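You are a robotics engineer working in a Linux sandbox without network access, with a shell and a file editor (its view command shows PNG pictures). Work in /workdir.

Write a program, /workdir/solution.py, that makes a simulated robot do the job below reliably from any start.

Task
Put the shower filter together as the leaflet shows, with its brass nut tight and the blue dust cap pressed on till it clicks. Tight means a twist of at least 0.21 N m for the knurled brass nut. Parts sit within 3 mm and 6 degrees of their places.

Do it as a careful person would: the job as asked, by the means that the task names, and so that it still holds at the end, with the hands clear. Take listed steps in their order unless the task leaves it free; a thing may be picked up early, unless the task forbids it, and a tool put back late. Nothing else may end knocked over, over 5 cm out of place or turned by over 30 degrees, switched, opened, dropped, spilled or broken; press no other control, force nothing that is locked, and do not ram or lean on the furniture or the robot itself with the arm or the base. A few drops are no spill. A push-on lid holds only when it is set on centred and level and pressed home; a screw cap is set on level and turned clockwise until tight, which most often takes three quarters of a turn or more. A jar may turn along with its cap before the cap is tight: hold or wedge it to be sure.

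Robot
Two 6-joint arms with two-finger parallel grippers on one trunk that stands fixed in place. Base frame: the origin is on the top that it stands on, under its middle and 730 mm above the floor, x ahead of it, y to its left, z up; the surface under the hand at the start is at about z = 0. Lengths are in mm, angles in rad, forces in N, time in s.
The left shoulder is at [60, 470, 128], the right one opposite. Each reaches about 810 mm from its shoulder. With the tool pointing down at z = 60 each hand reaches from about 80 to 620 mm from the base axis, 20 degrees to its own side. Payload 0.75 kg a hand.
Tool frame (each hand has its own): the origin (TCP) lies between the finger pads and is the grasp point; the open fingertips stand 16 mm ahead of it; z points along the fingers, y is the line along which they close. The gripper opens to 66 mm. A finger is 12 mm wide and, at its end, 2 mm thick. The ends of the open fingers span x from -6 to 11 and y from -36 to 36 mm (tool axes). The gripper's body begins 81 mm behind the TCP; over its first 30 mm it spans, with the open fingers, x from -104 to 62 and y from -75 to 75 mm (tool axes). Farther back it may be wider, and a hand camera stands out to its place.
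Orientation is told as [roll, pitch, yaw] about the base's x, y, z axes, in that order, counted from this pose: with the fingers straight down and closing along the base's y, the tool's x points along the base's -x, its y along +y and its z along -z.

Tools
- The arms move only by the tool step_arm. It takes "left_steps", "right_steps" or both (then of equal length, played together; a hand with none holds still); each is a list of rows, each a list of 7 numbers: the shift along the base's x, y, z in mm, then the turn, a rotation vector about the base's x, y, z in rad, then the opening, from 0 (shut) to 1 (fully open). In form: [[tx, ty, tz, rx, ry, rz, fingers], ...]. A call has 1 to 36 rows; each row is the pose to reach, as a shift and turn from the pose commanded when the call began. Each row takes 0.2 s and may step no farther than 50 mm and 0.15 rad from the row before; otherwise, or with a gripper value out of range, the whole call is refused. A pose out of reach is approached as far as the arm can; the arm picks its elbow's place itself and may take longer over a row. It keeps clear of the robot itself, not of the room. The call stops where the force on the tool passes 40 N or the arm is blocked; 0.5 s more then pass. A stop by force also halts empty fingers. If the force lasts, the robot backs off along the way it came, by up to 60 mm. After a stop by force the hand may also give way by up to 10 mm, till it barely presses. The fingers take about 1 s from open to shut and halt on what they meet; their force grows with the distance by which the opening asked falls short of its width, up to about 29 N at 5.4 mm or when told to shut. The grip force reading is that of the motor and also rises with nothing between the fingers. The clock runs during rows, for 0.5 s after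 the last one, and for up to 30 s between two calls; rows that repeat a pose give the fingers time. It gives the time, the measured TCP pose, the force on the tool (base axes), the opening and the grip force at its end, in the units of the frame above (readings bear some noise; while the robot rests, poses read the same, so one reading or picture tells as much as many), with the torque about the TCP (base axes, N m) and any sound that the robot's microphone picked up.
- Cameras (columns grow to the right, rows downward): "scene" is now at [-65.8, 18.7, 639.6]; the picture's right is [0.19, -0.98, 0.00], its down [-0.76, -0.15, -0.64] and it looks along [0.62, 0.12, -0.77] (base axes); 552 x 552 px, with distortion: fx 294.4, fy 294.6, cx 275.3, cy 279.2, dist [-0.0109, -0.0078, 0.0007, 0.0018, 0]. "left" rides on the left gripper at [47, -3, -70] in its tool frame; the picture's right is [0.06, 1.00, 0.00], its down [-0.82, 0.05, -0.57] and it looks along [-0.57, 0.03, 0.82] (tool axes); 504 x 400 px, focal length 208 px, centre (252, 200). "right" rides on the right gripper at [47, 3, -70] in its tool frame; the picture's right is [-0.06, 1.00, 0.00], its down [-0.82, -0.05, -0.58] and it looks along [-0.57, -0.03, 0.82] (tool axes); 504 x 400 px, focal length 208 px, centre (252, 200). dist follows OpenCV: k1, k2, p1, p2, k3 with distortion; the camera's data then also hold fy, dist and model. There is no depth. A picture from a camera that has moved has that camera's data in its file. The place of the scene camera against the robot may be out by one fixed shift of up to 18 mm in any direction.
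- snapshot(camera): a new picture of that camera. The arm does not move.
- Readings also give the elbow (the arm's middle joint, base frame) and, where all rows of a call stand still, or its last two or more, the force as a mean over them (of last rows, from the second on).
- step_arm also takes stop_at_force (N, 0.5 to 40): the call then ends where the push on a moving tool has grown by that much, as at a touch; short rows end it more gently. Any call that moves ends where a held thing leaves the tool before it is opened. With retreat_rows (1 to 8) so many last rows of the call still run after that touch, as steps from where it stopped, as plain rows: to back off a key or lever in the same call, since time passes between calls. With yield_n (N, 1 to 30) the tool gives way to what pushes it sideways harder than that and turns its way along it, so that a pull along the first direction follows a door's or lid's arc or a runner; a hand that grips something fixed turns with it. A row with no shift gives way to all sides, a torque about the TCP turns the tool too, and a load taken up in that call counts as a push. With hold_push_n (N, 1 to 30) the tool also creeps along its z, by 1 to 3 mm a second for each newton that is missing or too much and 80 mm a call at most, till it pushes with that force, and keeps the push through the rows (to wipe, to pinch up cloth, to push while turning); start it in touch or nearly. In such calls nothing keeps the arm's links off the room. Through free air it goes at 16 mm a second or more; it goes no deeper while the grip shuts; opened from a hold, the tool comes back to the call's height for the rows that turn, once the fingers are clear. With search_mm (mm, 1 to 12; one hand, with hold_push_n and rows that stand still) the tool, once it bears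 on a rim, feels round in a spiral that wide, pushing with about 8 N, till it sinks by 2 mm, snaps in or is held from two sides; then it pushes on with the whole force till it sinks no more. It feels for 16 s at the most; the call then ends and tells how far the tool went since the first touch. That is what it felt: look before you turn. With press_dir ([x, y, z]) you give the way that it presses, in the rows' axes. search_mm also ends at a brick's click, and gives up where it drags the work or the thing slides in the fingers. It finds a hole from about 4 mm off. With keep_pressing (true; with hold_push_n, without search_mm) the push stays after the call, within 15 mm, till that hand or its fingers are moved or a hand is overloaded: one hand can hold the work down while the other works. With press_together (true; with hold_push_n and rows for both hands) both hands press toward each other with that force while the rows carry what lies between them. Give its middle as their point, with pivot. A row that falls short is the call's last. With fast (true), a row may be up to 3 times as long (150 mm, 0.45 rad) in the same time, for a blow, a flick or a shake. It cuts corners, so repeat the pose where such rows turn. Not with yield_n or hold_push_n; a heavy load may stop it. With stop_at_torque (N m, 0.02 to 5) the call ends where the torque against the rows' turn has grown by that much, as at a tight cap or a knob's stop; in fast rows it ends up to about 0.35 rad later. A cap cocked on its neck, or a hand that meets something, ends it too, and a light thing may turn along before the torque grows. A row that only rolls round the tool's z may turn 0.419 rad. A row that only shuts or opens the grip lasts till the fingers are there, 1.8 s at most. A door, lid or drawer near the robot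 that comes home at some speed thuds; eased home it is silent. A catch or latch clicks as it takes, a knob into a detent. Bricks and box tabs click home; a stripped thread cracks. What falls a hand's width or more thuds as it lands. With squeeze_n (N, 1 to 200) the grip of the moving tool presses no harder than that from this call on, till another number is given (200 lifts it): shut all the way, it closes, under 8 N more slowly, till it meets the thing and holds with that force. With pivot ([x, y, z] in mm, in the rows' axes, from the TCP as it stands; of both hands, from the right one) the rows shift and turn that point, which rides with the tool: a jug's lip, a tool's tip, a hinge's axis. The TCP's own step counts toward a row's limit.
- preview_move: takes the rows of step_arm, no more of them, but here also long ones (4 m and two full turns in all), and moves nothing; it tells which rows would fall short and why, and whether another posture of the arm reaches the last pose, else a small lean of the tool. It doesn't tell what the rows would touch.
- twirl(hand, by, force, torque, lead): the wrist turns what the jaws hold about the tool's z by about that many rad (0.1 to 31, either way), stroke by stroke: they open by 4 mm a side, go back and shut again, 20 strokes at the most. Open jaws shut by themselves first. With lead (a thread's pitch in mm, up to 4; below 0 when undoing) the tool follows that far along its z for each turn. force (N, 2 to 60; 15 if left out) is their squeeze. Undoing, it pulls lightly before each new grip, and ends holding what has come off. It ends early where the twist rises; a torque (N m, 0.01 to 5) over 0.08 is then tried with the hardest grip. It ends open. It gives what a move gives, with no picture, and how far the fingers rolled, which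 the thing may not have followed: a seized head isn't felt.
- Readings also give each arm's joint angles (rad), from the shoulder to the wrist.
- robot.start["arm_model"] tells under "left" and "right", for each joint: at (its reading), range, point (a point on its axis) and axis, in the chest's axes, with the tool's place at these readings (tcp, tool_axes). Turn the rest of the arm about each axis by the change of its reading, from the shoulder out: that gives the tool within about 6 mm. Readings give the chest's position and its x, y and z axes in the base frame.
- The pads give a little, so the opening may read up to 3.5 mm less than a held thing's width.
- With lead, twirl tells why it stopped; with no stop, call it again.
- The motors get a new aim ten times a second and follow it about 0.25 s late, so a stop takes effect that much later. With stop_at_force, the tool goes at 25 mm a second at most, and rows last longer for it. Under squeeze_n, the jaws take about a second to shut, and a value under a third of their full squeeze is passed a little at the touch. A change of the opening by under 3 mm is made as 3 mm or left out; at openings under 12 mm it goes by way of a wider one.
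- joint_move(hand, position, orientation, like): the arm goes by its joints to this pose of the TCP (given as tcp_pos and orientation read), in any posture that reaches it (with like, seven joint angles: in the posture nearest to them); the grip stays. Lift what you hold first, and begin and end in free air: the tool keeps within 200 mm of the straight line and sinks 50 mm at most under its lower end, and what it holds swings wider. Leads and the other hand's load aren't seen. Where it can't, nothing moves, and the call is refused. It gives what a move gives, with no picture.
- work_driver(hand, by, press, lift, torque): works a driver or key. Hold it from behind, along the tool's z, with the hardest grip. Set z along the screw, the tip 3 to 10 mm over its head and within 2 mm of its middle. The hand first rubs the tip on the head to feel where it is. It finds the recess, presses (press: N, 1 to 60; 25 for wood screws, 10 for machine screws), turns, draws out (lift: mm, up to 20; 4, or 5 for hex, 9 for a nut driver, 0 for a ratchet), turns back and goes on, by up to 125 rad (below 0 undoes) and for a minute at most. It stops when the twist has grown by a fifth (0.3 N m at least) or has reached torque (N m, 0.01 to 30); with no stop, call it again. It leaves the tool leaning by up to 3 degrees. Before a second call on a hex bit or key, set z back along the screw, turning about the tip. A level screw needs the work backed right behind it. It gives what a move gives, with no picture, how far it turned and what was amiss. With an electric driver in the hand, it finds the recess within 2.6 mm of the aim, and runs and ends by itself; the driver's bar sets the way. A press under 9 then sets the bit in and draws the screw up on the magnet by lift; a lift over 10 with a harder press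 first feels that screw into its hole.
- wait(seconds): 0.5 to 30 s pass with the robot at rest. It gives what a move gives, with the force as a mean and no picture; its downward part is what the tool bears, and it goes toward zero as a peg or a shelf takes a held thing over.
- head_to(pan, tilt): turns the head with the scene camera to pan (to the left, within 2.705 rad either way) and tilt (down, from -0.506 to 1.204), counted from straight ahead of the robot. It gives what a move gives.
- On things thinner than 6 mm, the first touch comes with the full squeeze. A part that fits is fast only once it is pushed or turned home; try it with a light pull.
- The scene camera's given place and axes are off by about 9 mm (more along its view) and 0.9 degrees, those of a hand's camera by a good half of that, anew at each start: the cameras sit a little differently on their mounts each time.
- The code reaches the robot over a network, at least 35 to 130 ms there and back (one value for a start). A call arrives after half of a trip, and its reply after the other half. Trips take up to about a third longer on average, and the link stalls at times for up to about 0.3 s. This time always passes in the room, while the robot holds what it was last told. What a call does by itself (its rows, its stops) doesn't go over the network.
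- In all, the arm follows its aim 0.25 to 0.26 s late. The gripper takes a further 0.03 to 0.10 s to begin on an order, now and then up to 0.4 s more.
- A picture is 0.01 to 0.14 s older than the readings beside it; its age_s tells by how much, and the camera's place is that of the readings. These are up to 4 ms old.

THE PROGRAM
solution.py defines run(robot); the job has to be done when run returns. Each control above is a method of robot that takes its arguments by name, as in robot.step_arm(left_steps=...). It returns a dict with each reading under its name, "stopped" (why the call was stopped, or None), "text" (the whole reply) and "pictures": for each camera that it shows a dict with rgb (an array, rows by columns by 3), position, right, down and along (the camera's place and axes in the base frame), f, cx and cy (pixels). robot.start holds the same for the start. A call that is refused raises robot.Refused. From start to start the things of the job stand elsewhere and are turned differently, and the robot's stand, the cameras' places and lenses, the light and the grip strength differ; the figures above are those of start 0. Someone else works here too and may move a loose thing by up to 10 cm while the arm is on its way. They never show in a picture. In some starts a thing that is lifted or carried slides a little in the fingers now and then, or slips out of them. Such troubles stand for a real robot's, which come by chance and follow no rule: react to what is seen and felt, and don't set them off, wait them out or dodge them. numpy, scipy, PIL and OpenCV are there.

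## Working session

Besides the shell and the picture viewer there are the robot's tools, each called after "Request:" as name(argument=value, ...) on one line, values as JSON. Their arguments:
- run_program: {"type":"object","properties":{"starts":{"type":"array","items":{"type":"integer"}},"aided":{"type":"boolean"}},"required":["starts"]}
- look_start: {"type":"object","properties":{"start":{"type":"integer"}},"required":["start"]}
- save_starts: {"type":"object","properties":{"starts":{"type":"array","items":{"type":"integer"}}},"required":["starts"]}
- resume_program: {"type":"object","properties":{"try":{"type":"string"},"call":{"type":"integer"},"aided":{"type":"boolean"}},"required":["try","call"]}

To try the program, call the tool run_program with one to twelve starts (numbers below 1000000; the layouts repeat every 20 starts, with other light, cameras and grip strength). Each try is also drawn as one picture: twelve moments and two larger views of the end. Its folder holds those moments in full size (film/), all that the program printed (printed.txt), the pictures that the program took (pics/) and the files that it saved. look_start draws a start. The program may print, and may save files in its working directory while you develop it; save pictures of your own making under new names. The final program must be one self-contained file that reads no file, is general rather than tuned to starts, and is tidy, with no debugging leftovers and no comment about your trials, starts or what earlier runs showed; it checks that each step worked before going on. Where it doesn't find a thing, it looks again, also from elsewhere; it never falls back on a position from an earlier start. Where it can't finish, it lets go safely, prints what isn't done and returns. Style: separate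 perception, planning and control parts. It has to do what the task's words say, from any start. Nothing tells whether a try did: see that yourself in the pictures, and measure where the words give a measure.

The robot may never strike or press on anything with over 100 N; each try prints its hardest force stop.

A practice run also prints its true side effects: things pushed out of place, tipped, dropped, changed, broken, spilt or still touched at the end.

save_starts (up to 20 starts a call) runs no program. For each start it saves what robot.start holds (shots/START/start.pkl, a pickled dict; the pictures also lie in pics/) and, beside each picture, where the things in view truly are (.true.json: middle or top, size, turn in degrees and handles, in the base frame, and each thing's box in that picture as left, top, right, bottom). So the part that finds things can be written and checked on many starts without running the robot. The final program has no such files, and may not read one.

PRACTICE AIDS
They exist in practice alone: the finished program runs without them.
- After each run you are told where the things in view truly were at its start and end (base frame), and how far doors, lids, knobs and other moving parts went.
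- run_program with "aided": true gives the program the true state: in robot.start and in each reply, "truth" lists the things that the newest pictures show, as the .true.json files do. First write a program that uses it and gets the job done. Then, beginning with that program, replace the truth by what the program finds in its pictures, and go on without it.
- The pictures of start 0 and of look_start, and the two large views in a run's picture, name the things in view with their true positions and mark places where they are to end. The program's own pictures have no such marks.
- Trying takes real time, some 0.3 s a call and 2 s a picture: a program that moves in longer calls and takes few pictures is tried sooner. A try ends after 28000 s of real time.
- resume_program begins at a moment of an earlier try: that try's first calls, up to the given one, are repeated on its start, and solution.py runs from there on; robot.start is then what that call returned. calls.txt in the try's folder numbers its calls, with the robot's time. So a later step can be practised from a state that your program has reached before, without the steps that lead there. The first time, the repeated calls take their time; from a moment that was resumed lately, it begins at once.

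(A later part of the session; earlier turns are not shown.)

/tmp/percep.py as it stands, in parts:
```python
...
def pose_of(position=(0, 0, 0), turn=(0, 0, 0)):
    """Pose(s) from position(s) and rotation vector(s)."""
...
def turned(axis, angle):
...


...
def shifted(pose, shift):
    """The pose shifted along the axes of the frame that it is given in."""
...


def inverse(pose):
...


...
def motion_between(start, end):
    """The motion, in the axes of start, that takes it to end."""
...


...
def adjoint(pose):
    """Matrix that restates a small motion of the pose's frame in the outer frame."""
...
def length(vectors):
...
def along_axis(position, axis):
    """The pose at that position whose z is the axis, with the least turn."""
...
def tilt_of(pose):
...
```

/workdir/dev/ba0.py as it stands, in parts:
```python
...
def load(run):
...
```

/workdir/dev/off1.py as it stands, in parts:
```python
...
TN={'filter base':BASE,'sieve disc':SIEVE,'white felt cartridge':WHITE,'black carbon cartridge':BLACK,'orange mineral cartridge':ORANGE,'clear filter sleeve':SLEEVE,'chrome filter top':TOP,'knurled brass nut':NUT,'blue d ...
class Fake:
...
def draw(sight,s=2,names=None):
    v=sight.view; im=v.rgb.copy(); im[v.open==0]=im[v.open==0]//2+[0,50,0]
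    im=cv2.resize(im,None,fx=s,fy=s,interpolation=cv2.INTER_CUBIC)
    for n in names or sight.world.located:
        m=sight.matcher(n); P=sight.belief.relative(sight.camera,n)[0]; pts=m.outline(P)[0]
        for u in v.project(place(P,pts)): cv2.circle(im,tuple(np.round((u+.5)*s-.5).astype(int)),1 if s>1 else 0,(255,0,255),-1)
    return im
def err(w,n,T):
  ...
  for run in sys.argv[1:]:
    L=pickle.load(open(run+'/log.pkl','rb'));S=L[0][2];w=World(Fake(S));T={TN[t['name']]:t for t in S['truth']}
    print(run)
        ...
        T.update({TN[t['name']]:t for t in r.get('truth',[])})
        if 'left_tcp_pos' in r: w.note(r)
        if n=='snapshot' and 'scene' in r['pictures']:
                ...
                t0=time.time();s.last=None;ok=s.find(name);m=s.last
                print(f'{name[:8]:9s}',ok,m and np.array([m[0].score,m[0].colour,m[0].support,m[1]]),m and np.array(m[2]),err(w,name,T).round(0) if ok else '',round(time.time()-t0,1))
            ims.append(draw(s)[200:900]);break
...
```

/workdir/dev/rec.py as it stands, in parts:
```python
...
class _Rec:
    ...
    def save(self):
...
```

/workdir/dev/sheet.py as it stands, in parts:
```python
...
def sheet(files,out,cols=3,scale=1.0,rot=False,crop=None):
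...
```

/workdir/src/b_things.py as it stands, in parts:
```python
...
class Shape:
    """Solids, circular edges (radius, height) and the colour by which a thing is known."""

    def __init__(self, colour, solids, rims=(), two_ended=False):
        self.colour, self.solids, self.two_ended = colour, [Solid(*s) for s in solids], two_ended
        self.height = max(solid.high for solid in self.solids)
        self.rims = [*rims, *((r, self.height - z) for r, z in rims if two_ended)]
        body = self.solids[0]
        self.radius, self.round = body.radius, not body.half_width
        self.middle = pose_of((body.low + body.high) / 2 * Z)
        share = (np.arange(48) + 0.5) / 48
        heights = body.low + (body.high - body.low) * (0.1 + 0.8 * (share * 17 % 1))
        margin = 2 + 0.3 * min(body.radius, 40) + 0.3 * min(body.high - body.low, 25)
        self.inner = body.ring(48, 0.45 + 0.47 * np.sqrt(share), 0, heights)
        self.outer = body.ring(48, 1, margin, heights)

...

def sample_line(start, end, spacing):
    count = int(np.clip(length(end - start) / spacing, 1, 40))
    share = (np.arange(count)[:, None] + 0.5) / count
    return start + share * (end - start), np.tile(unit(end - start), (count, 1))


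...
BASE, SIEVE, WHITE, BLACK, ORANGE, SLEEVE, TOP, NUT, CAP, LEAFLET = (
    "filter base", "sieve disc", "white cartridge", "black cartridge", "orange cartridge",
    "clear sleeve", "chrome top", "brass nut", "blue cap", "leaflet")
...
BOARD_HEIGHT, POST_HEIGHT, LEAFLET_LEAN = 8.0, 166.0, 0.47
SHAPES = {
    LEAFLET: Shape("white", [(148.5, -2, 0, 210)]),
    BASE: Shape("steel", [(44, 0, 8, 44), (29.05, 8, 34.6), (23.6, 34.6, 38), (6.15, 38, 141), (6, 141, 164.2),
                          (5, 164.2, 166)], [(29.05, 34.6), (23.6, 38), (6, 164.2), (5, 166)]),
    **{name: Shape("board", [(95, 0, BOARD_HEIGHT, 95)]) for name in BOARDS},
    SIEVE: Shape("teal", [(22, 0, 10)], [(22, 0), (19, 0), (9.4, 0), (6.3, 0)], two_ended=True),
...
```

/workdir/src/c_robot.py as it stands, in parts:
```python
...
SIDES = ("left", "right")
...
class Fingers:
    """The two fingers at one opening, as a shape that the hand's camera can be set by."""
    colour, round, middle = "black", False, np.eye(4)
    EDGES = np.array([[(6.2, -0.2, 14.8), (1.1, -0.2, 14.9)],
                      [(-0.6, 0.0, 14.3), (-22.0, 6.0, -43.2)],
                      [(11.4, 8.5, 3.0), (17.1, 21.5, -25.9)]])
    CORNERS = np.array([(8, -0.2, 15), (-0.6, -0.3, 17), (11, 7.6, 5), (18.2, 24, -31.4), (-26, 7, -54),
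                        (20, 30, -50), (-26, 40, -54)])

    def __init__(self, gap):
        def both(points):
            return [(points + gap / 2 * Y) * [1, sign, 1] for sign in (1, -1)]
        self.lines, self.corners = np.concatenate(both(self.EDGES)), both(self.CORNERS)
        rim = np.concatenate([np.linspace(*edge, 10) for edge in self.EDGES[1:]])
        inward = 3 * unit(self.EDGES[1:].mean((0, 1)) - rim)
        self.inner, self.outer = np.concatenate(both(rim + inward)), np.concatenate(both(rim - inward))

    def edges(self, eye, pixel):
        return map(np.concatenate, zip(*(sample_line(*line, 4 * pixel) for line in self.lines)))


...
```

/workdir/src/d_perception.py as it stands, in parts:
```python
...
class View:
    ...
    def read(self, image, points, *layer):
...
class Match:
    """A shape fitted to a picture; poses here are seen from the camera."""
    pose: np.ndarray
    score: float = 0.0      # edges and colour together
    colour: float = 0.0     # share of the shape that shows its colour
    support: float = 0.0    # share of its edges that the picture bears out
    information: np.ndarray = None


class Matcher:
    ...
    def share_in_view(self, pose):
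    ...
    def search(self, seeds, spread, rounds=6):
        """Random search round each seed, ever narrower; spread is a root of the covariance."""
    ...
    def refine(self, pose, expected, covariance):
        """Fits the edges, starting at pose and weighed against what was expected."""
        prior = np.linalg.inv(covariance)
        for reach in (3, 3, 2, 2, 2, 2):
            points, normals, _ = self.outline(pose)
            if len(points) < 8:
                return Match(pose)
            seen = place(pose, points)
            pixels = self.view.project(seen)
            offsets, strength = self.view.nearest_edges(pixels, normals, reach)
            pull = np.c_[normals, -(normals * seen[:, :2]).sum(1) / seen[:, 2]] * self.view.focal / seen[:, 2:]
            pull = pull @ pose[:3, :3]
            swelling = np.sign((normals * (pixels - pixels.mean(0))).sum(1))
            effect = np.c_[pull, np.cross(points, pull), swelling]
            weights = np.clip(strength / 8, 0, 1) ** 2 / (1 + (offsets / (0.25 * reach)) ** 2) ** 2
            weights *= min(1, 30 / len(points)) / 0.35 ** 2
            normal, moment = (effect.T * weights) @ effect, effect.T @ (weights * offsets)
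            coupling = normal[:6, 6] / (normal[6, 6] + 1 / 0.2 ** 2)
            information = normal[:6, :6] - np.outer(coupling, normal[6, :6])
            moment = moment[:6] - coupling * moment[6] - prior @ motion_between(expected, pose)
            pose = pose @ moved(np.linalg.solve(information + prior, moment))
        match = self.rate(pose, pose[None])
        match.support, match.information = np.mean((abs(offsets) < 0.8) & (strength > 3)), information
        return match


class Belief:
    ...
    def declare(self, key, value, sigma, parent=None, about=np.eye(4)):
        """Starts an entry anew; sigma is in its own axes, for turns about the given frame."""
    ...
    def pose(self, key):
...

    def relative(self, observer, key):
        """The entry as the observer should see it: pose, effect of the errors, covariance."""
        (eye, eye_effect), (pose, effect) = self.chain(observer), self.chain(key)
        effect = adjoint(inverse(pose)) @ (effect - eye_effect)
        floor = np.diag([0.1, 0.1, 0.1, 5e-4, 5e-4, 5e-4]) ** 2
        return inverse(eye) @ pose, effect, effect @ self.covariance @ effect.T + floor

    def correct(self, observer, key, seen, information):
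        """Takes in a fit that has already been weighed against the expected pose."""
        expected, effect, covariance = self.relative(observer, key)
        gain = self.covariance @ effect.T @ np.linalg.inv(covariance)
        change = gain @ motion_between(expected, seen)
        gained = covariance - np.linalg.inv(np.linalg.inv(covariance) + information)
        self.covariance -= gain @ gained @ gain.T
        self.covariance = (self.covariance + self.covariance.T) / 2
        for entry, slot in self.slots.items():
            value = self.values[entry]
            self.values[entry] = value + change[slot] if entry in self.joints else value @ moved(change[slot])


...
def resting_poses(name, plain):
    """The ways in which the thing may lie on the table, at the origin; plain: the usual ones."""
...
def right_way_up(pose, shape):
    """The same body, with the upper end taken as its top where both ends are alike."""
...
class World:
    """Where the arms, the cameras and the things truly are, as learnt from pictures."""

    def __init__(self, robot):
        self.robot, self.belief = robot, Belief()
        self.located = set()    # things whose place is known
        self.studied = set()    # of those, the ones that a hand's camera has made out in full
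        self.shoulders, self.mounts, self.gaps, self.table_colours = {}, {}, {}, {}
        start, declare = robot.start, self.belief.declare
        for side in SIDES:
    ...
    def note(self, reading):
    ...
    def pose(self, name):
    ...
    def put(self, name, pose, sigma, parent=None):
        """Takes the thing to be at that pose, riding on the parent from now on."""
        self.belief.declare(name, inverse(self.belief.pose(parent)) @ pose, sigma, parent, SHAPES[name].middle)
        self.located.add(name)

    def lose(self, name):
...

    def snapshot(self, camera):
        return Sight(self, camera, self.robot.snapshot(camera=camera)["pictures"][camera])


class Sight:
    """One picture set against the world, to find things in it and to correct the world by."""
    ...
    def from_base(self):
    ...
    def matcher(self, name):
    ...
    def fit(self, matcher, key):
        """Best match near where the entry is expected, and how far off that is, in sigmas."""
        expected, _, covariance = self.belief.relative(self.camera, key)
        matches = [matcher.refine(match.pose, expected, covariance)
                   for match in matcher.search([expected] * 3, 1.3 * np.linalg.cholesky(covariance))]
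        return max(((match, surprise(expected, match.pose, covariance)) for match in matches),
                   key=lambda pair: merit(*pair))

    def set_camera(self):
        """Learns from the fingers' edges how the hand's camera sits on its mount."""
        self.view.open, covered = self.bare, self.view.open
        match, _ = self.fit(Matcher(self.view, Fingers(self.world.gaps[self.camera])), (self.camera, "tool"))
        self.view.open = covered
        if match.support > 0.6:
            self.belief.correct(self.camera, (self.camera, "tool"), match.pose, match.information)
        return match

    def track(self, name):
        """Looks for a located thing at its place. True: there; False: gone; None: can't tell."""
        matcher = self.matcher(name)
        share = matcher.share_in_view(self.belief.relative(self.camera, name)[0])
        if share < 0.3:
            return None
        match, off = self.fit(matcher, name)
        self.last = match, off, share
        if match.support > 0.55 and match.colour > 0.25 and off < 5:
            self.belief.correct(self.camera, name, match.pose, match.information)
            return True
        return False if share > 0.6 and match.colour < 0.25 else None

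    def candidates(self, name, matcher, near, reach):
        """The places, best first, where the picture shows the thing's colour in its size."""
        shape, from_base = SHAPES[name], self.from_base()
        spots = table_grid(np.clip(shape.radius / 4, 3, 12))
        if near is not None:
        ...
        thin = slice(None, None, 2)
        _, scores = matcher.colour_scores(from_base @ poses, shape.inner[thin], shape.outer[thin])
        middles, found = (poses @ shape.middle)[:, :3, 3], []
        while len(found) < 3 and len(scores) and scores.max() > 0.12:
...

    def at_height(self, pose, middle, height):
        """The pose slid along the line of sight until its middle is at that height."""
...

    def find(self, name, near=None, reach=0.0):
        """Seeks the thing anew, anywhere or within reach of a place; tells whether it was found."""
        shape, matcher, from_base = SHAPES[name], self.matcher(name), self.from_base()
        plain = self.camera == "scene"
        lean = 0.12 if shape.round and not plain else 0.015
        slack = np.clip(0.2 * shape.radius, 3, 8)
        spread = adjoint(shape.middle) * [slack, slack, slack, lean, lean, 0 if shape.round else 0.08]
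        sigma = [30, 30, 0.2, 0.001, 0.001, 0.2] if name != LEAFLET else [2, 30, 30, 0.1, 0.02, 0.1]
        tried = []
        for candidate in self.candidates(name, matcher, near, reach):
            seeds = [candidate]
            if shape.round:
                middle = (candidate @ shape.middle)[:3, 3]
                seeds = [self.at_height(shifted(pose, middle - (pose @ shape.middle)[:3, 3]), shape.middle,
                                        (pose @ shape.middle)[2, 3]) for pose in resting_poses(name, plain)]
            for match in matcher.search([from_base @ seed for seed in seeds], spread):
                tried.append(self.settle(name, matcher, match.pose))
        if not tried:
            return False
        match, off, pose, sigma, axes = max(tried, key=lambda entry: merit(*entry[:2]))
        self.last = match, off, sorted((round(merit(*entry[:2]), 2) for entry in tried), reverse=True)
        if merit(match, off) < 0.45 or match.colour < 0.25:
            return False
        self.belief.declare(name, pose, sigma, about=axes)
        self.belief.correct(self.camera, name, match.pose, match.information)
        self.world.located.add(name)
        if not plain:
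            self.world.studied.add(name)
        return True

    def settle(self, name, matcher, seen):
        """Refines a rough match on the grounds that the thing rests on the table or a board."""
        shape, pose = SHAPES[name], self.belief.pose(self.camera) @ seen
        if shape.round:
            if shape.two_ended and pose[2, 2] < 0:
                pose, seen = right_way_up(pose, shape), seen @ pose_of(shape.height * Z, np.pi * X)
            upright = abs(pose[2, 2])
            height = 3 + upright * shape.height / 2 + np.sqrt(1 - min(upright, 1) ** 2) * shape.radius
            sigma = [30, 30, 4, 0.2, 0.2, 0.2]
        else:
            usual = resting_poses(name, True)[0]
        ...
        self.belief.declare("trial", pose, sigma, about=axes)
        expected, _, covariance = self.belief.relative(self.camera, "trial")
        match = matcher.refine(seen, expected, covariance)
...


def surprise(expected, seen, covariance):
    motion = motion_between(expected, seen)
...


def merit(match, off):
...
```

View /tmp/s.png

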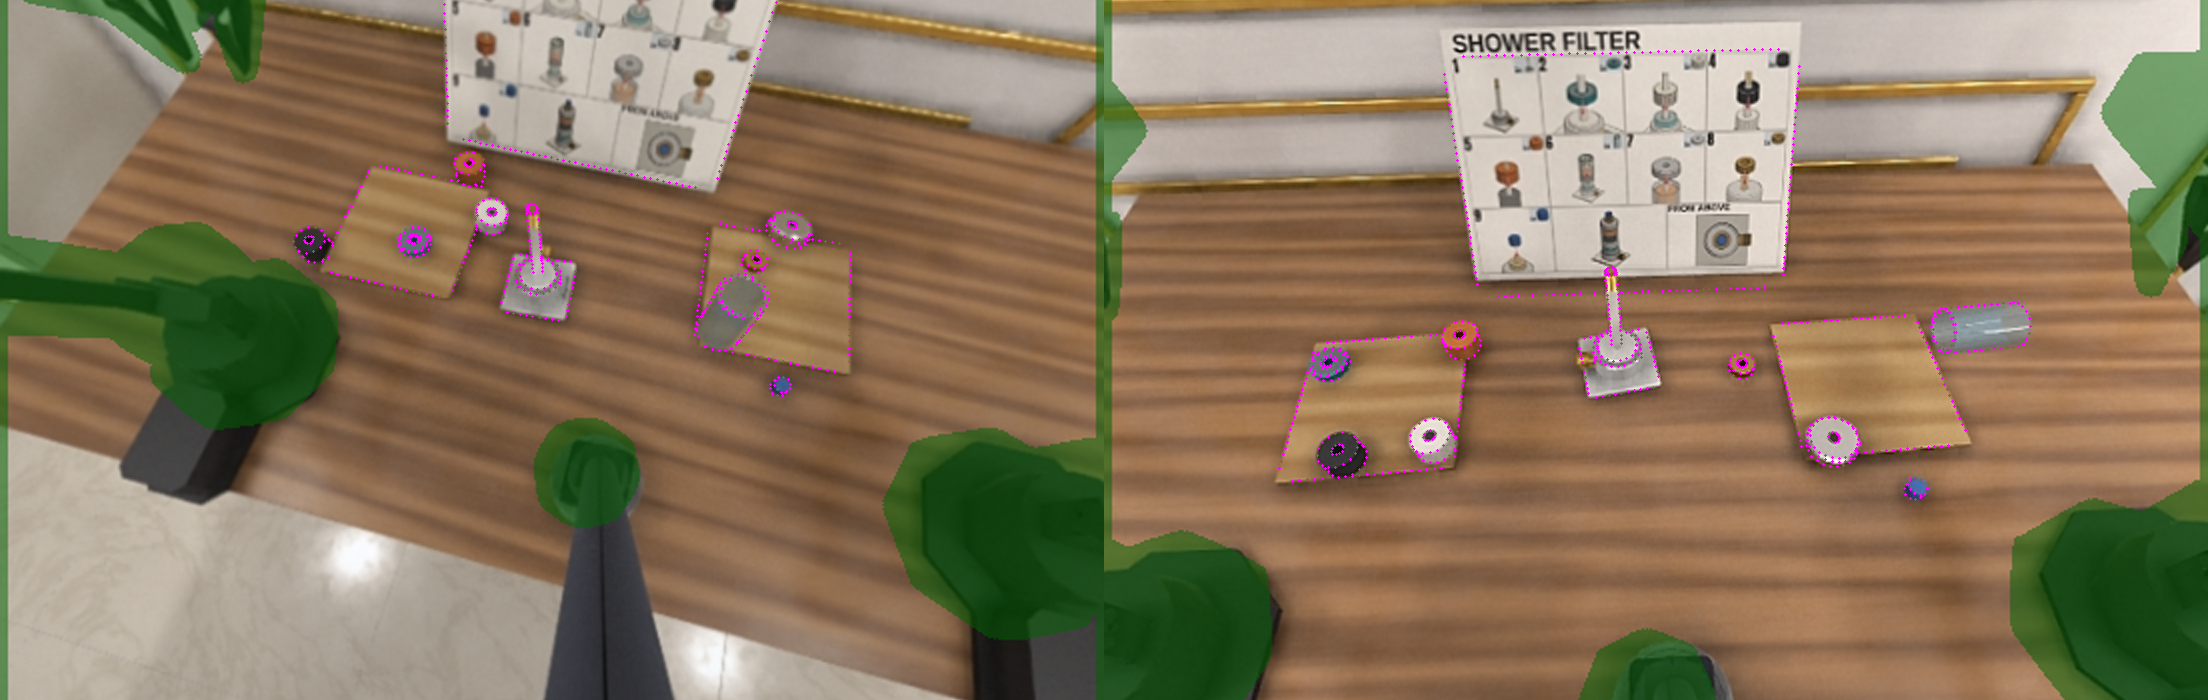

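```bash
cd /workdir; python3 - <<'EOF'
import re
p='src/b_things.py';s=open(p).read()
s=s.replace('''def sample_line(start''','''class Leaflet(Shape):
    """The leaning sheet. Only its lower half stands out, against the table."""

    def __init__(self):
        super().__init__("white", [(148.5, -2, 0, 210)], error=4.0)
        self.inner, self.outer = (cloud[cloud[:, 0] < 0] for cloud in (self.inner, self.outer))

    def edges(self, eye, pixel):
        points, directions = super().edges(eye, pixel)
        return points[points[:, 0] < 0], directions[points[:, 0] < 0]


def sample_line(start''')
s=s.replace('LEAFLET: Shape("white", [(148.5, -2, 0, 210)]),','LEAFLET: Leaflet(),')
s=s.replace('two_ended=False):','two_ended=False, error=0.1):').replace('''        self.height = max(''','''        self.error = error * np.array([1, 1, 1, 0.005, 0.005, 0.005])
        self.height = max(''')
s=s.replace('[(95, 0, BOARD_HEIGHT, 95)])','[(95, 0, BOARD_HEIGHT, 95)], error=1.0)')
open(p,'w').write(s)
p='src/c_robot.py';s=open(p).read()
s=s.replace('''    colour, round, middle = "black", False, np.eye(4)
''','''    colour, middle, error = "black", np.eye(4), np.array([0.2, 0.2, 0.2, 0.001, 0.001, 0.001])
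''')
open(p,'w').write(s)
p='src/d_perception.py';s=open(p).read()
s=s.replace('def relative(self, observer, key):','def relative(self, observer, key, error):')
s=s.replace('''        floor = np.diag([0.1, 0.1, 0.1, 5e-4, 5e-4, 5e-4]) ** 2
''','').replace('effect.T + floor','effect.T + np.diag(error) ** 2')
s=s.replace('def correct(self, observer, key, seen, information):','def correct(self, observer, key, error, seen, information):').replace('self.relative(observer, key)','self.relative(observer, key, error)')
s=s.replace('self.belief.relative(self.camera, key)','self.belief.relative(self.camera, key, matcher.shape.error)')
s=s.replace('self.belief.correct(self.camera, (self.camera, "tool"), ','self.belief.correct(self.camera, (self.camera, "tool"), Fingers.error, ')
s=s.replace('self.belief.relative(self.camera, name)[0]','self.from_base() @ self.world.pose(name)')
s=s.replace('self.belief.correct(self.camera, name, match','self.belief.correct(self.camera, name, matcher.shape.error, match')
s=s.replace('self.belief.relative(self.camera, "trial")','self.belief.relative(self.camera, "trial", shape.error)')
s=s.replace('''        sigma = [30, 30, 0.2, 0.001, 0.001, 0.2] if name != LEAFLET else [2, 30, 30, 0.1, 0.02, 0.1]
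''','')
open(p,'w').write(s)
p='dev/off1.py';s=open(p).read()
s=s.replace('sight.belief.relative(sight.camera,n)[0]','sight.from_base()@sight.world.pose(n)')
open(p,'w').write(s)
EOF
cat > dev/off2.py <<'EOF'
from off1 import *
ims=[]
V=int(os.environ.get('V',1))
for run in sys.argv[1:]:
    L=pickle.load(open(run+'/log.pkl','rb'));S=L[0][2];w=World(Fake(S));T={TN[t['name']]:t for t in S['truth']}
    print(run)
    for h in SIDES:
        s=Sight(w,h,S['pictures'][h]);m=s.set_camera();print(h,np.array([m.score,m.colour,m.support]),motion_between(w.mounts[h],w.belief.values[h])*[1,1,1,1e3,1e3,1e3])
    for i,(n,kw,r) in enumerate(L[1:]):
        if r is None: continue
        T.update({TN[t['name']]:t for t in r.get('truth',[])})
        if 'left_tcp_pos' in r: w.note(r)
        if n!='snapshot': continue
        (c,pic),=r['pictures'].items(); t0=time.time();s=Sight(w,c,pic);o=[]
        if c=='scene':
            for name in SHAPES:
                if name not in w.located and not s.find(name): print('NOT FOUND',name)
            continue
        for name in SHAPES:
            if name not in w.located or name==LEAFLET: continue
            s.last=None
            if name in w.studied or not SHAPES[name].round: ok=s.track(name);k='t'
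            elif s.matcher(name).share_in_view(s.from_base()@w.pose(name))>.9 and length((s.from_base()@w.pose(name))[:3,3])<380: ok=s.find(name,w.pose(name)[:3,3],45);k='F'
            else: continue
            m=s.last
            if m and (V>1 or not ok or k=='F'): o.append(f"{k}{name[:7]}:{str(ok)[0]} {m[0].score:.2f} {m[0].colour:.2f} {m[0].support:.2f} {m[1]:.1f} {np.round(m[2],2) if k=='t' else m[2][:3:2]}".replace('np.float64',''))
            if ok is False and k=='t': w.lose(name)
        if o and V: print(i,c[0],' | '.join(o))
        ims.append(draw(s,1)[::-1,::-1]);cv2.putText(ims[-1].copy(),str(i),(5,15),0,.5,(255,255,0))
    for name in w.located: print(f'{name[:8]:9s}',err(w,name,T).round(1),end='; ')
    print()
pickle.dump(ims,open('/tmp/ims.pkl','wb'))
EOF
python3 dev/off2.py runs/006_start10 runs/006_start2
```

```text
runs/006_start10
left [1.26 0.96 1.  ] [ 4.73 -2.19  7.1  -0.39 10.83  7.57]
right [1.22 0.96 0.98] [0.61 1.86 1.67 1.59 9.03 6.24]
3 l Fsieve d:T 1.21 0.93 1.00 0.7 [(1.51)] | Fblack c:T 1.12 0.97 0.96 0.8 [(1.4)]
5 l Forange :T 1.01 0.85 0.93 0.6 [(1.29), (1.27)] | Fwhite c:T 1.25 0.96 0.97 0.5 [(1.54), (1.52)]
25 l tfilter :N 0.84 0.64 0.51 0.9 0.31
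33 r Fblue ca:T 1.21 0.92 0.92 0.1 [(1.49)] | Fclear s:T 0.87 0.96 0.91 0.9 [(1.13), (0.97)] | Fbrass n:T 1.05 0.86 0.95 0.7 [(1.33), (1.33)]
38 r Fchrome :T 1.16 0.98 0.89 0.7 [(1.42)]
sieve di  [-1.1  1.7  0.3  0.5]; black ca  [-2.9  2.3  0.5  2. ]; chrome t  [ 3.2  0.   0.8 -0.1]; orange c  [-0.2  2.7  0.3  0.2]; blue cap  [ 1.8 -2.2 -0.3  1.4]; leaflet   [ 2.1 -0.6  0.   0.4]; board     [-1.   2.   0.   0.5]; brass nu  [ 3.2 -0.3  0.1  2.6]; white ca  [-0.1  1.7  0.3  0.5]; other bo  [ 3.3 -1.2  0.   0.3]; filter b  [0.7 1.1 0.  0.2]; clear sl  [ 2.  -1.5  0.   0.3]; 
runs/006_start2
left [1.25 0.97 0.98] [-6.52 -1.93  3.84  1.45 -8.75 -2.36]
right [1.26 0.97 1.  ] [-0.38  0.05 -1.33  2.51  2.27 -6.02]
3 l Fblack c:T 1.16 0.97 0.98 1.3 [(1.44), (1.44)]
8 l Fsieve d:T 1.14 0.98 0.81 0.4 [(1.38), (1.36)] | Fwhite c:T 1.04 0.93 0.92 0.5 [(1.32), (0.78)]
15 l Forange :T 0.85 0.87 0.94 0.7 [(1.13), (0.88)]
28 r Fclear s:T 0.65 0.80 0.81 1.2 [(0.88), (0.61)]
30 r Fbrass n:T 1.15 0.93 0.79 1.1 [(1.38), (0.76)]
33 r Fchrome :T 0.99 0.97 0.93 0.7 [(1.26), (1.26)]
38 r tother b:N 0.57 0.60 0.37 1.4 0.56 | Fblue ca:T 1.17 0.92 0.89 0.1 [(1.43), (1.42)] | tclear s:N 0.58 0.85 0.44 0.9 0.58
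40 r tbrass n:N 0.66 0.63 0.41 0.8 1.0
50 r tbrass n:N 0.51 0.56 0.32 1.0 1.0
sieve di  [ 2.1 -0.6  0.   1.5]; black ca  [ 1.6 -0.3 -0.6  0.2]; chrome t  [-0.7 -1.5 -0.4  0.1]; orange c  [ 1.8 -1.3 -0.2  0.3]; blue cap  [-1.3 -1.6 -0.9  1.5]; leaflet   [ 3.3 -3.6  0.   0.2]; board     [-0.6 -2.4  0.  -0.5]; brass nu  [ 1.6 -3.  -0.4 16.6]; white ca  [ 1.5 -1.  -0.7  0.7]; other bo  [ 1.9 -1.1  0.  -0.5]; filter b  [ 0.2 -1.9  0.  -0. ]; clear sl  [-2.2 -1.6  2.3 -1.9]; 
```

```bash
cd /workdir; cat > dev/showims.py <<'EOF'
import pickle,sys,numpy as np
from PIL import Image
ims=pickle.load(open('/tmp/ims.pkl','rb'));k=[int(a) for a in sys.argv[1:]];sel=[ims[i] for i in k]
while len(sel)%3: sel.append(sel[0]*0)
Image.fromarray(np.vstack([np.hstack(sel[i:i+3]) for i in range(0,len(sel),3)])).save('/tmp/s.png');print(len(ims))
EOF
python3 dev/showims.py 1 3 13 -10 -8 -6 -4 -3 -1
```

```text
40
```

View /tmp/s.png

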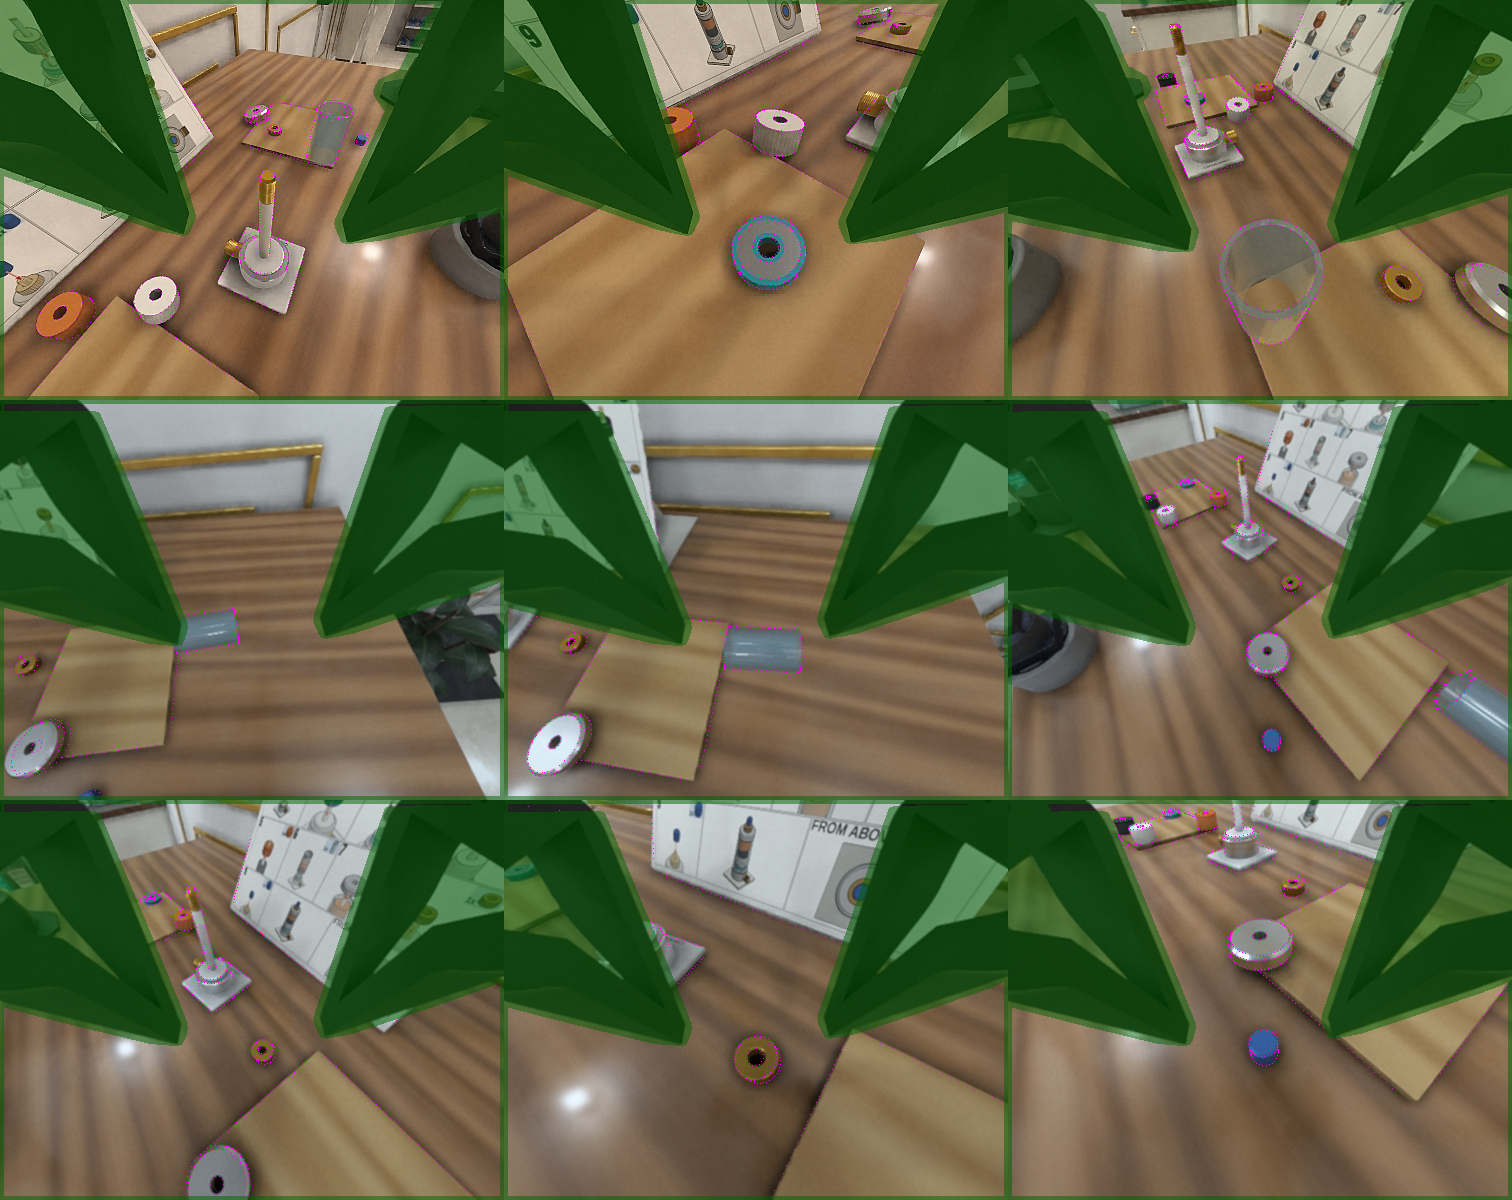

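```bash
cd /workdir; python3 - <<'EOF'
p='src/d_perception.py';s=open(p).read()
a=s.index('    def find(self, name');b=s.index('def surprise(')
s=s[:a]+'''    def find(self, name, near=None, reach=0.0):
        """Seeks the thing anew, anywhere or within reach of a place; tells whether it was found."""
        shape, matcher, from_base = SHAPES[name], self.matcher(name), self.from_base()
        plain = self.camera == "scene"
        lean = 0.12 if shape.round and not plain else 0.015
        slack = np.clip(0.2 * shape.radius, 3, 8)
        spread = adjoint(shape.middle) * [slack, slack, slack, lean, lean, 0 if shape.round else 0.08]
        trials = []
        for candidate in self.candidates(name, matcher, near, reach):
            seeds = [candidate]
            if shape.round:
                seeds = [self.in_line(pose, shape, shape.centre(candidate)) for pose in resting_poses(name, plain)]
            for match in matcher.search([from_base @ seed for seed in seeds], spread):
                seen = right_way_up(inverse(from_base) @ match.pose, shape)
                trials += [self.trial(matcher, from_base @ seen, *rest) for rest in self.rests(name, seen, plain)]
        if not trials:
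            return False
        worth, match, pose, sigma = max(trials, key=lambda trial: trial[0])
        self.last = match, worth, sorted(((round(t[0], 2), round(np.degrees(tilt_of(inverse(from_base) @ t[1].pose)))) for t in trials), reverse=True)
        if worth < 0.55 or match.colour < 0.25:
            return False
        self.world.put(name, pose, sigma)
        self.belief.correct(self.camera, name, shape.error, match.pose, match.information)
        if not plain:
            self.world.studied.add(name)
        return True

    def in_line(self, pose, shape, point):
        """The pose shifted level until the shape's centre is on the line of sight to the point."""
        centre, ray = shape.centre(pose), point - self.belief.pose(self.camera)[:3, 3]
        return shifted(pose, point + ray * (centre[2] - point[2]) / ray[2] - centre)

    def rests(self, name, seen, plain):
        """How a thing seen roughly so may be resting: (pose, sigma, how unlikely that is) each."""
        shape, centre, upright = SHAPES[name], SHAPES[name].centre(seen), abs(seen[2, 2])
        if not shape.round:
            usual = resting_poses(name, True)[0]
            way = (seen @ inverse(usual))[:2, 0]
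            flat = turned(Z, np.arctan2(way[1], way[0])) @ usual
            return [(self.in_line(flat, shape, centre), [30, 30, 0.2, 0.001, 0.001, 0.2], 0)]
        height = 3 + upright * shape.height / 2 + np.sqrt(1 - min(upright, 1) ** 2) * shape.radius
        free = self.in_line(shifted(seen, (height - centre[2]) * Z), shape, centre)
        ground = [self.world.ground(shape.centre(free), margin) for margin in (-5, 5, shape.radius + 4)]
        may_lean = ground[0] != ground[2] or upright < 0.5 or plain
        rests = [(free, [30, 30, 4, 0.2, 0.2, 0.2], 0.04 if may_lean else 0.15)]
        if upright > 0.85 and not plain:
            flat = np.eye(4) if seen[2, 2] > 0 else pose_of(shape.height * Z, np.pi * X)
            rests += [(self.in_line(shifted(flat, level * Z), shape, centre), [30, 30, 0.3, 0.003, 0.003, 0.2], 0)
                      for level in set(ground[:2])]
        return rests

    def trial(self, matcher, seen, pose, sigma, unlikely):
        """Refines a rough match on the grounds that the thing rests at about that pose."""
        self.belief.declare("trial", pose, sigma, about=matcher.shape.pivot(pose))
        expected, _, covariance = self.belief.relative(self.camera, "trial", matcher.shape.error)
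        if matcher.shape.round:
            axis = (inverse(expected) @ seen)[:3, 2]
            seen = expected @ along_axis((inverse(expected) @ seen)[:3, 3], axis)
        match = matcher.refine(seen, expected, covariance)
        return match.worth - unlikely, match, pose, sigma
'''
s=s.replace('''        match.support, match.information = np.mean((abs(offsets) < 0.8) & (strength > 3)), information
''','''        match.support, match.information = np.mean((abs(offsets) < 0.8) & (strength > 3)), information
        motion = motion_between(expected, pose)
        match.surprise = np.sqrt(motion @ prior @ motion)
''')
s=s.replace('''    information: np.ndarray = None
''','''    surprise: float = 99.0  # distance from the expected pose, in sigmas
    information: np.ndarray = None

    @property
    def worth(self):
        return self.score + 0.3 * self.support - 0.01 * self.surprise ** 2
''')
s=s.replace('''        return max(((match, surprise(expected, match.pose, covariance)) for match in matches),
                   key=lambda pair: merit(*pair))
''','''        return max(matches, key=lambda match: match.worth)
''').replace(', and how far off that is, in sigmas."""','."""')
s=s.replace('match, _ = self.fit(','match = self.fit(').replace('match, off = self.fit(','match = self.fit(').replace('self.last = match, off, share','self.last = match, match.surprise, share').replace('and off < 5','and match.surprise < 5')
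a=s.index('    def at_height');b=s.index('    def find(')
s=s[:a]+s[b:]
s=s.replace('sigma, parent, SHAPES[name].middle)','sigma, parent, SHAPES[name].pivot(pose))')
s=s.replace('"""Takes the thing to be at that pose, riding on the parent from now on."""','"""Takes the thing to be at that pose, within sigma in base axes, riding on the parent."""')
s=s.replace('middles, found = (poses @ shape.middle)[:, :3, 3], []','middles, found = shape.centre(poses), []')
open(p,'w').write(s)
p='src/b_things.py';s=open(p).read()
s=s.replace('''    def edges(self, eye, pixel):
        """Points along''','''    def centre(self, pose):
        return (pose @ self.middle)[..., :3, 3]

    def pivot(self, pose):
        """A frame at the centre with the base frame's axes, as the shape at that pose sees it."""
        return inverse(pose) @ pose_of(self.centre(pose))

    def edges(self, eye, pixel):
        """Points along''')
open(p,'w').write(s)
EOF
cat > dev/off3.py <<'EOF'
from off1 import *
ims=[]
for run in sys.argv[1:]:
    L=pickle.load(open(run+'/log.pkl','rb'));S=L[0][2];w=World(Fake(S));T={TN[t['name']]:t for t in S['truth']}
    print(run);cnt=0
    for h in SIDES:
        s=Sight(w,h,S['pictures'][h]);m=s.set_camera()
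        if m.support<.9: print('fingers',m.support)
    for i,(n,kw,r) in enumerate(L[1:]):
        if r is None: continue
        T.update({TN[t['name']]:t for t in r.get('truth',[])})
        if 'left_tcp_pos' in r: w.note(r)
        if n!='snapshot': continue
        (c,pic),=r['pictures'].items(); t0=time.time();s=Sight(w,c,pic);o=[]
        if c=='scene':
            for name in SHAPES:
                if name not in w.located:
                    if not s.find(name): print('NOT FOUND',name)
                    elif abs(err(w,name,T)[:2]).max()>30: print('WRONG',name,s.last[2])
            continue
        for name in SHAPES:
            if name not in w.located or name==LEAFLET: continue
            s.last=None;d=length((s.from_base()@w.pose(name))[:3,3])
            if SHAPES[name].round and s.matcher(name).share_in_view(s.from_base()@w.pose(name))>.9 and d<330:
                ok=s.find(name,w.pose(name)[:3,3],45);e=err(w,name,T);cnt+=1
                if not ok or abs(e[3])>4 or abs(e[2])>1.6 or s.last[1]<.9: print(i,name,ok,round(d),'tilt',T[name]['tilt'],e,s.last and str(s.last[2][:5]).replace('np.float64',''))
            elif name in w.studied or not SHAPES[name].round: s.track(name)
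        ims.append(draw(s,1)[::-1,::-1])
    print(cnt)
pickle.dump(ims,open('/tmp/ims.pkl','wb'))
EOF
export OMP_NUM_THREADS=1 OPENBLAS_NUM_THREADS=1; time (python3 dev/off3.py runs/006_start{10,2,4} > /tmp/o1 & sleep 1; python3 dev/off3.py runs/006_start{17,18,7} >/tmp/o2; wait); cat /tmp/o1 /tmp/o2
```

```text
runs/006_start10
20 black cartridge True 144 tilt 0 [-1.21 -0.55  2.19  0.39] [((1.39), 0), ((1.39), 0), ((1.38), 0), ((1.37), 0), ((0.95), 25)]
35 clear sleeve True 208 tilt 0 [19.92 18.15  1.58 34.37] [((0.88), 34), ((0.84), 32), ((0.66), 24), ((0.63), 0), ((0.58), 19)]
34
runs/006_start2
33 clear sleeve True 285 tilt 90 [ -6.85 -23.22  25.45 -71.36] [((0.66), 19), ((0.65), 18), ((0.44), 83), ((0.38), 28), ((0.31), 82)]
35 clear sleeve True 219 tilt 90 [-0.72 -2.53  2.67  0.13] [((0.98), 90), ((0.48), 14), ((0.41), 23), ((0.28), 0), ((0.27), 30)]
26
runs/006_start4
8 sieve disc True 307 tilt 15 [-8.61  0.59  1.74  1.14] [((1.41), 16), ((1.41), 0), ((1.4), 16), ((1.4), 0), ((1.39), 0)]
25 orange cartridge False 157 tilt 0 [67.38 33.28  0.01  0.03] None
33 clear sleeve True 301 tilt 9 [-2.49 -0.09  1.88 -0.87] [((1.07), 8), ((1.02), 6), ((0.83), 29), ((0.73), 0), ((0.73), 0)]
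35 blue cap True 209 tilt 0 [-4.49  2.31 -4.33 18.73] [((1.28), 19), ((1.27), 19), ((1.26), 0), ((1.26), 0)]
35 clear sleeve True 209 tilt 9 [-0.84  1.13  1.81  1.17] [((0.97), 10), ((0.79), 33), ((0.74), 35), ((0.72), 7), ((0.64), 0)]
48 clear sleeve True 326 tilt 9 [-2.33  0.75  2.11 -0.34] [((1.0), 9), ((0.99), 9), ((0.99), 9), ((0.97), 8), ((0.65), 0)]
31
runs/006_start17
5 white cartridge True 314 tilt 12 [-3.66  5.24  3.4  -0.96] [((1.43), 11), ((1.42), 11), ((1.4), 11), ((1.26), 0), ((1.24), 0)]
13 white cartridge True 296 tilt 12 [-4.31  6.86  2.04 -1.09] [((1.52), 11), ((1.52), 11), ((1.36), 0), ((1.35), 0), ((0.98), 25)]
15 white cartridge True 268 tilt 12 [-4.5   6.34  1.78 -0.46] [((1.51), 12), ((1.51), 12), ((1.32), 0), ((1.3), 0), ((1.27), 0)]
33 clear sleeve True 302 tilt 9 [1.27 1.85 1.77 0.03] [((1.06), 9), ((1.05), 9), ((0.78), 32), ((0.75), 0), ((0.73), 0)]
35 clear sleeve True 260 tilt 9 [ 1.45  3.65  1.73 -0.11] [((1.05), 9), ((1.04), 9), ((0.77), 0), ((0.77), 0), ((0.76), 0)]
48 brass nut True 320 tilt 29 [-0.93  2.65 -1.62 -1.55] [((1.03), 27), ((1.0), 27), ((0.86), 0), ((0.84), 0), ((0.84), 0)]
35
runs/006_start18
33 clear sleeve True 306 tilt 11 [ 4.36 -2.13  2.52 -1.14] [((0.98), 10), ((0.97), 9), ((0.68), 16), ((0.68), 0), ((0.67), 0)]
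35 clear sleeve True 269 tilt 11 [ 3.86 -1.7   1.68 -0.92] [((1.06), 10), ((1.05), 10), ((0.77), 0), ((0.77), 0), ((0.76), 0)]
40 chrome top False 150 tilt 0 [ 2.46 -0.54 -0.49  0.01] None
50 blue cap True 144 tilt 180 [   0.99   -1.1     2.86 -154.21] [((1.22), 26), ((1.18), 24), ((1.17), 0), ((1.16), 0), ((1.16), 0)]
28
runs/006_start7
13 white cartridge True 285 tilt 19 [5.78 7.1  2.29 0.76] [((1.35), 20), ((1.33), 20), ((1.08), 0), ((1.06), 0), ((0.66), 75)]
15 white cartridge True 262 tilt 19 [5.4  6.86 2.26 0.88] [((1.52), 20), ((1.5), 20), ((1.18), 0), ((1.14), 16), ((1.07), 0)]
25 orange cartridge True 260 tilt 22 [ 5.95  9.01 -2.08 -1.35] [((1.26), 21), ((1.25), 21), ((1.15), 14), ((1.09), 26), ((1.06), 0)]
50 brass nut True 254 tilt 0 [ 9.13  4.46 -0.04  0.01] [((0.89), 0), ((0.88), 0), ((0.84), 0), ((0.84), 0), ((0.68), 2)]
28
real	1m5.819s
user	2m6.643s
sys	0m1.076s
```

```bash
cd /workdir; cat > dev/crop.py <<'EOF'
import pickle,sys,numpy as np,cv2
from PIL import Image
# args: run:index:x0:y0:size   (picture is shown rotated by 180 degrees)
out=[]
for a in sys.argv[1:]:
    run,i,*k=a.split(':');L=pickle.load(open(f'/workdir/runs/{run}/log.pkl','rb'));(c,p),=L[1:][int(i)][2]['pictures'].items()
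    im=p['rgb'][::-1,::-1] if c!='scene' else p['rgb'];x,y,s=map(int,k) if k else (152,150,200)
    out.append(cv2.resize(np.ascontiguousarray(im[y:y+s,x:x+s]),(480,480),interpolation=cv2.INTER_CUBIC))
n=min(4,len(out))
while len(out)%n: out.append(out[0]*0)
Image.fromarray(np.vstack([np.hstack(out[i:i+n]) for i in range(0,len(out),n)])).save('/tmp/s.png')
EOF
python3 dev/crop.py 006_start18:50:200:190:120 006_start18:40 006_start10:35:160:180:200 006_start4:35:0:0:400 006_start4:50:200:190:120 006_start7:50:200:190:120 006_start7:45:200:190:120 006_start17:45:200:190:120
```

```text
(no output)
```

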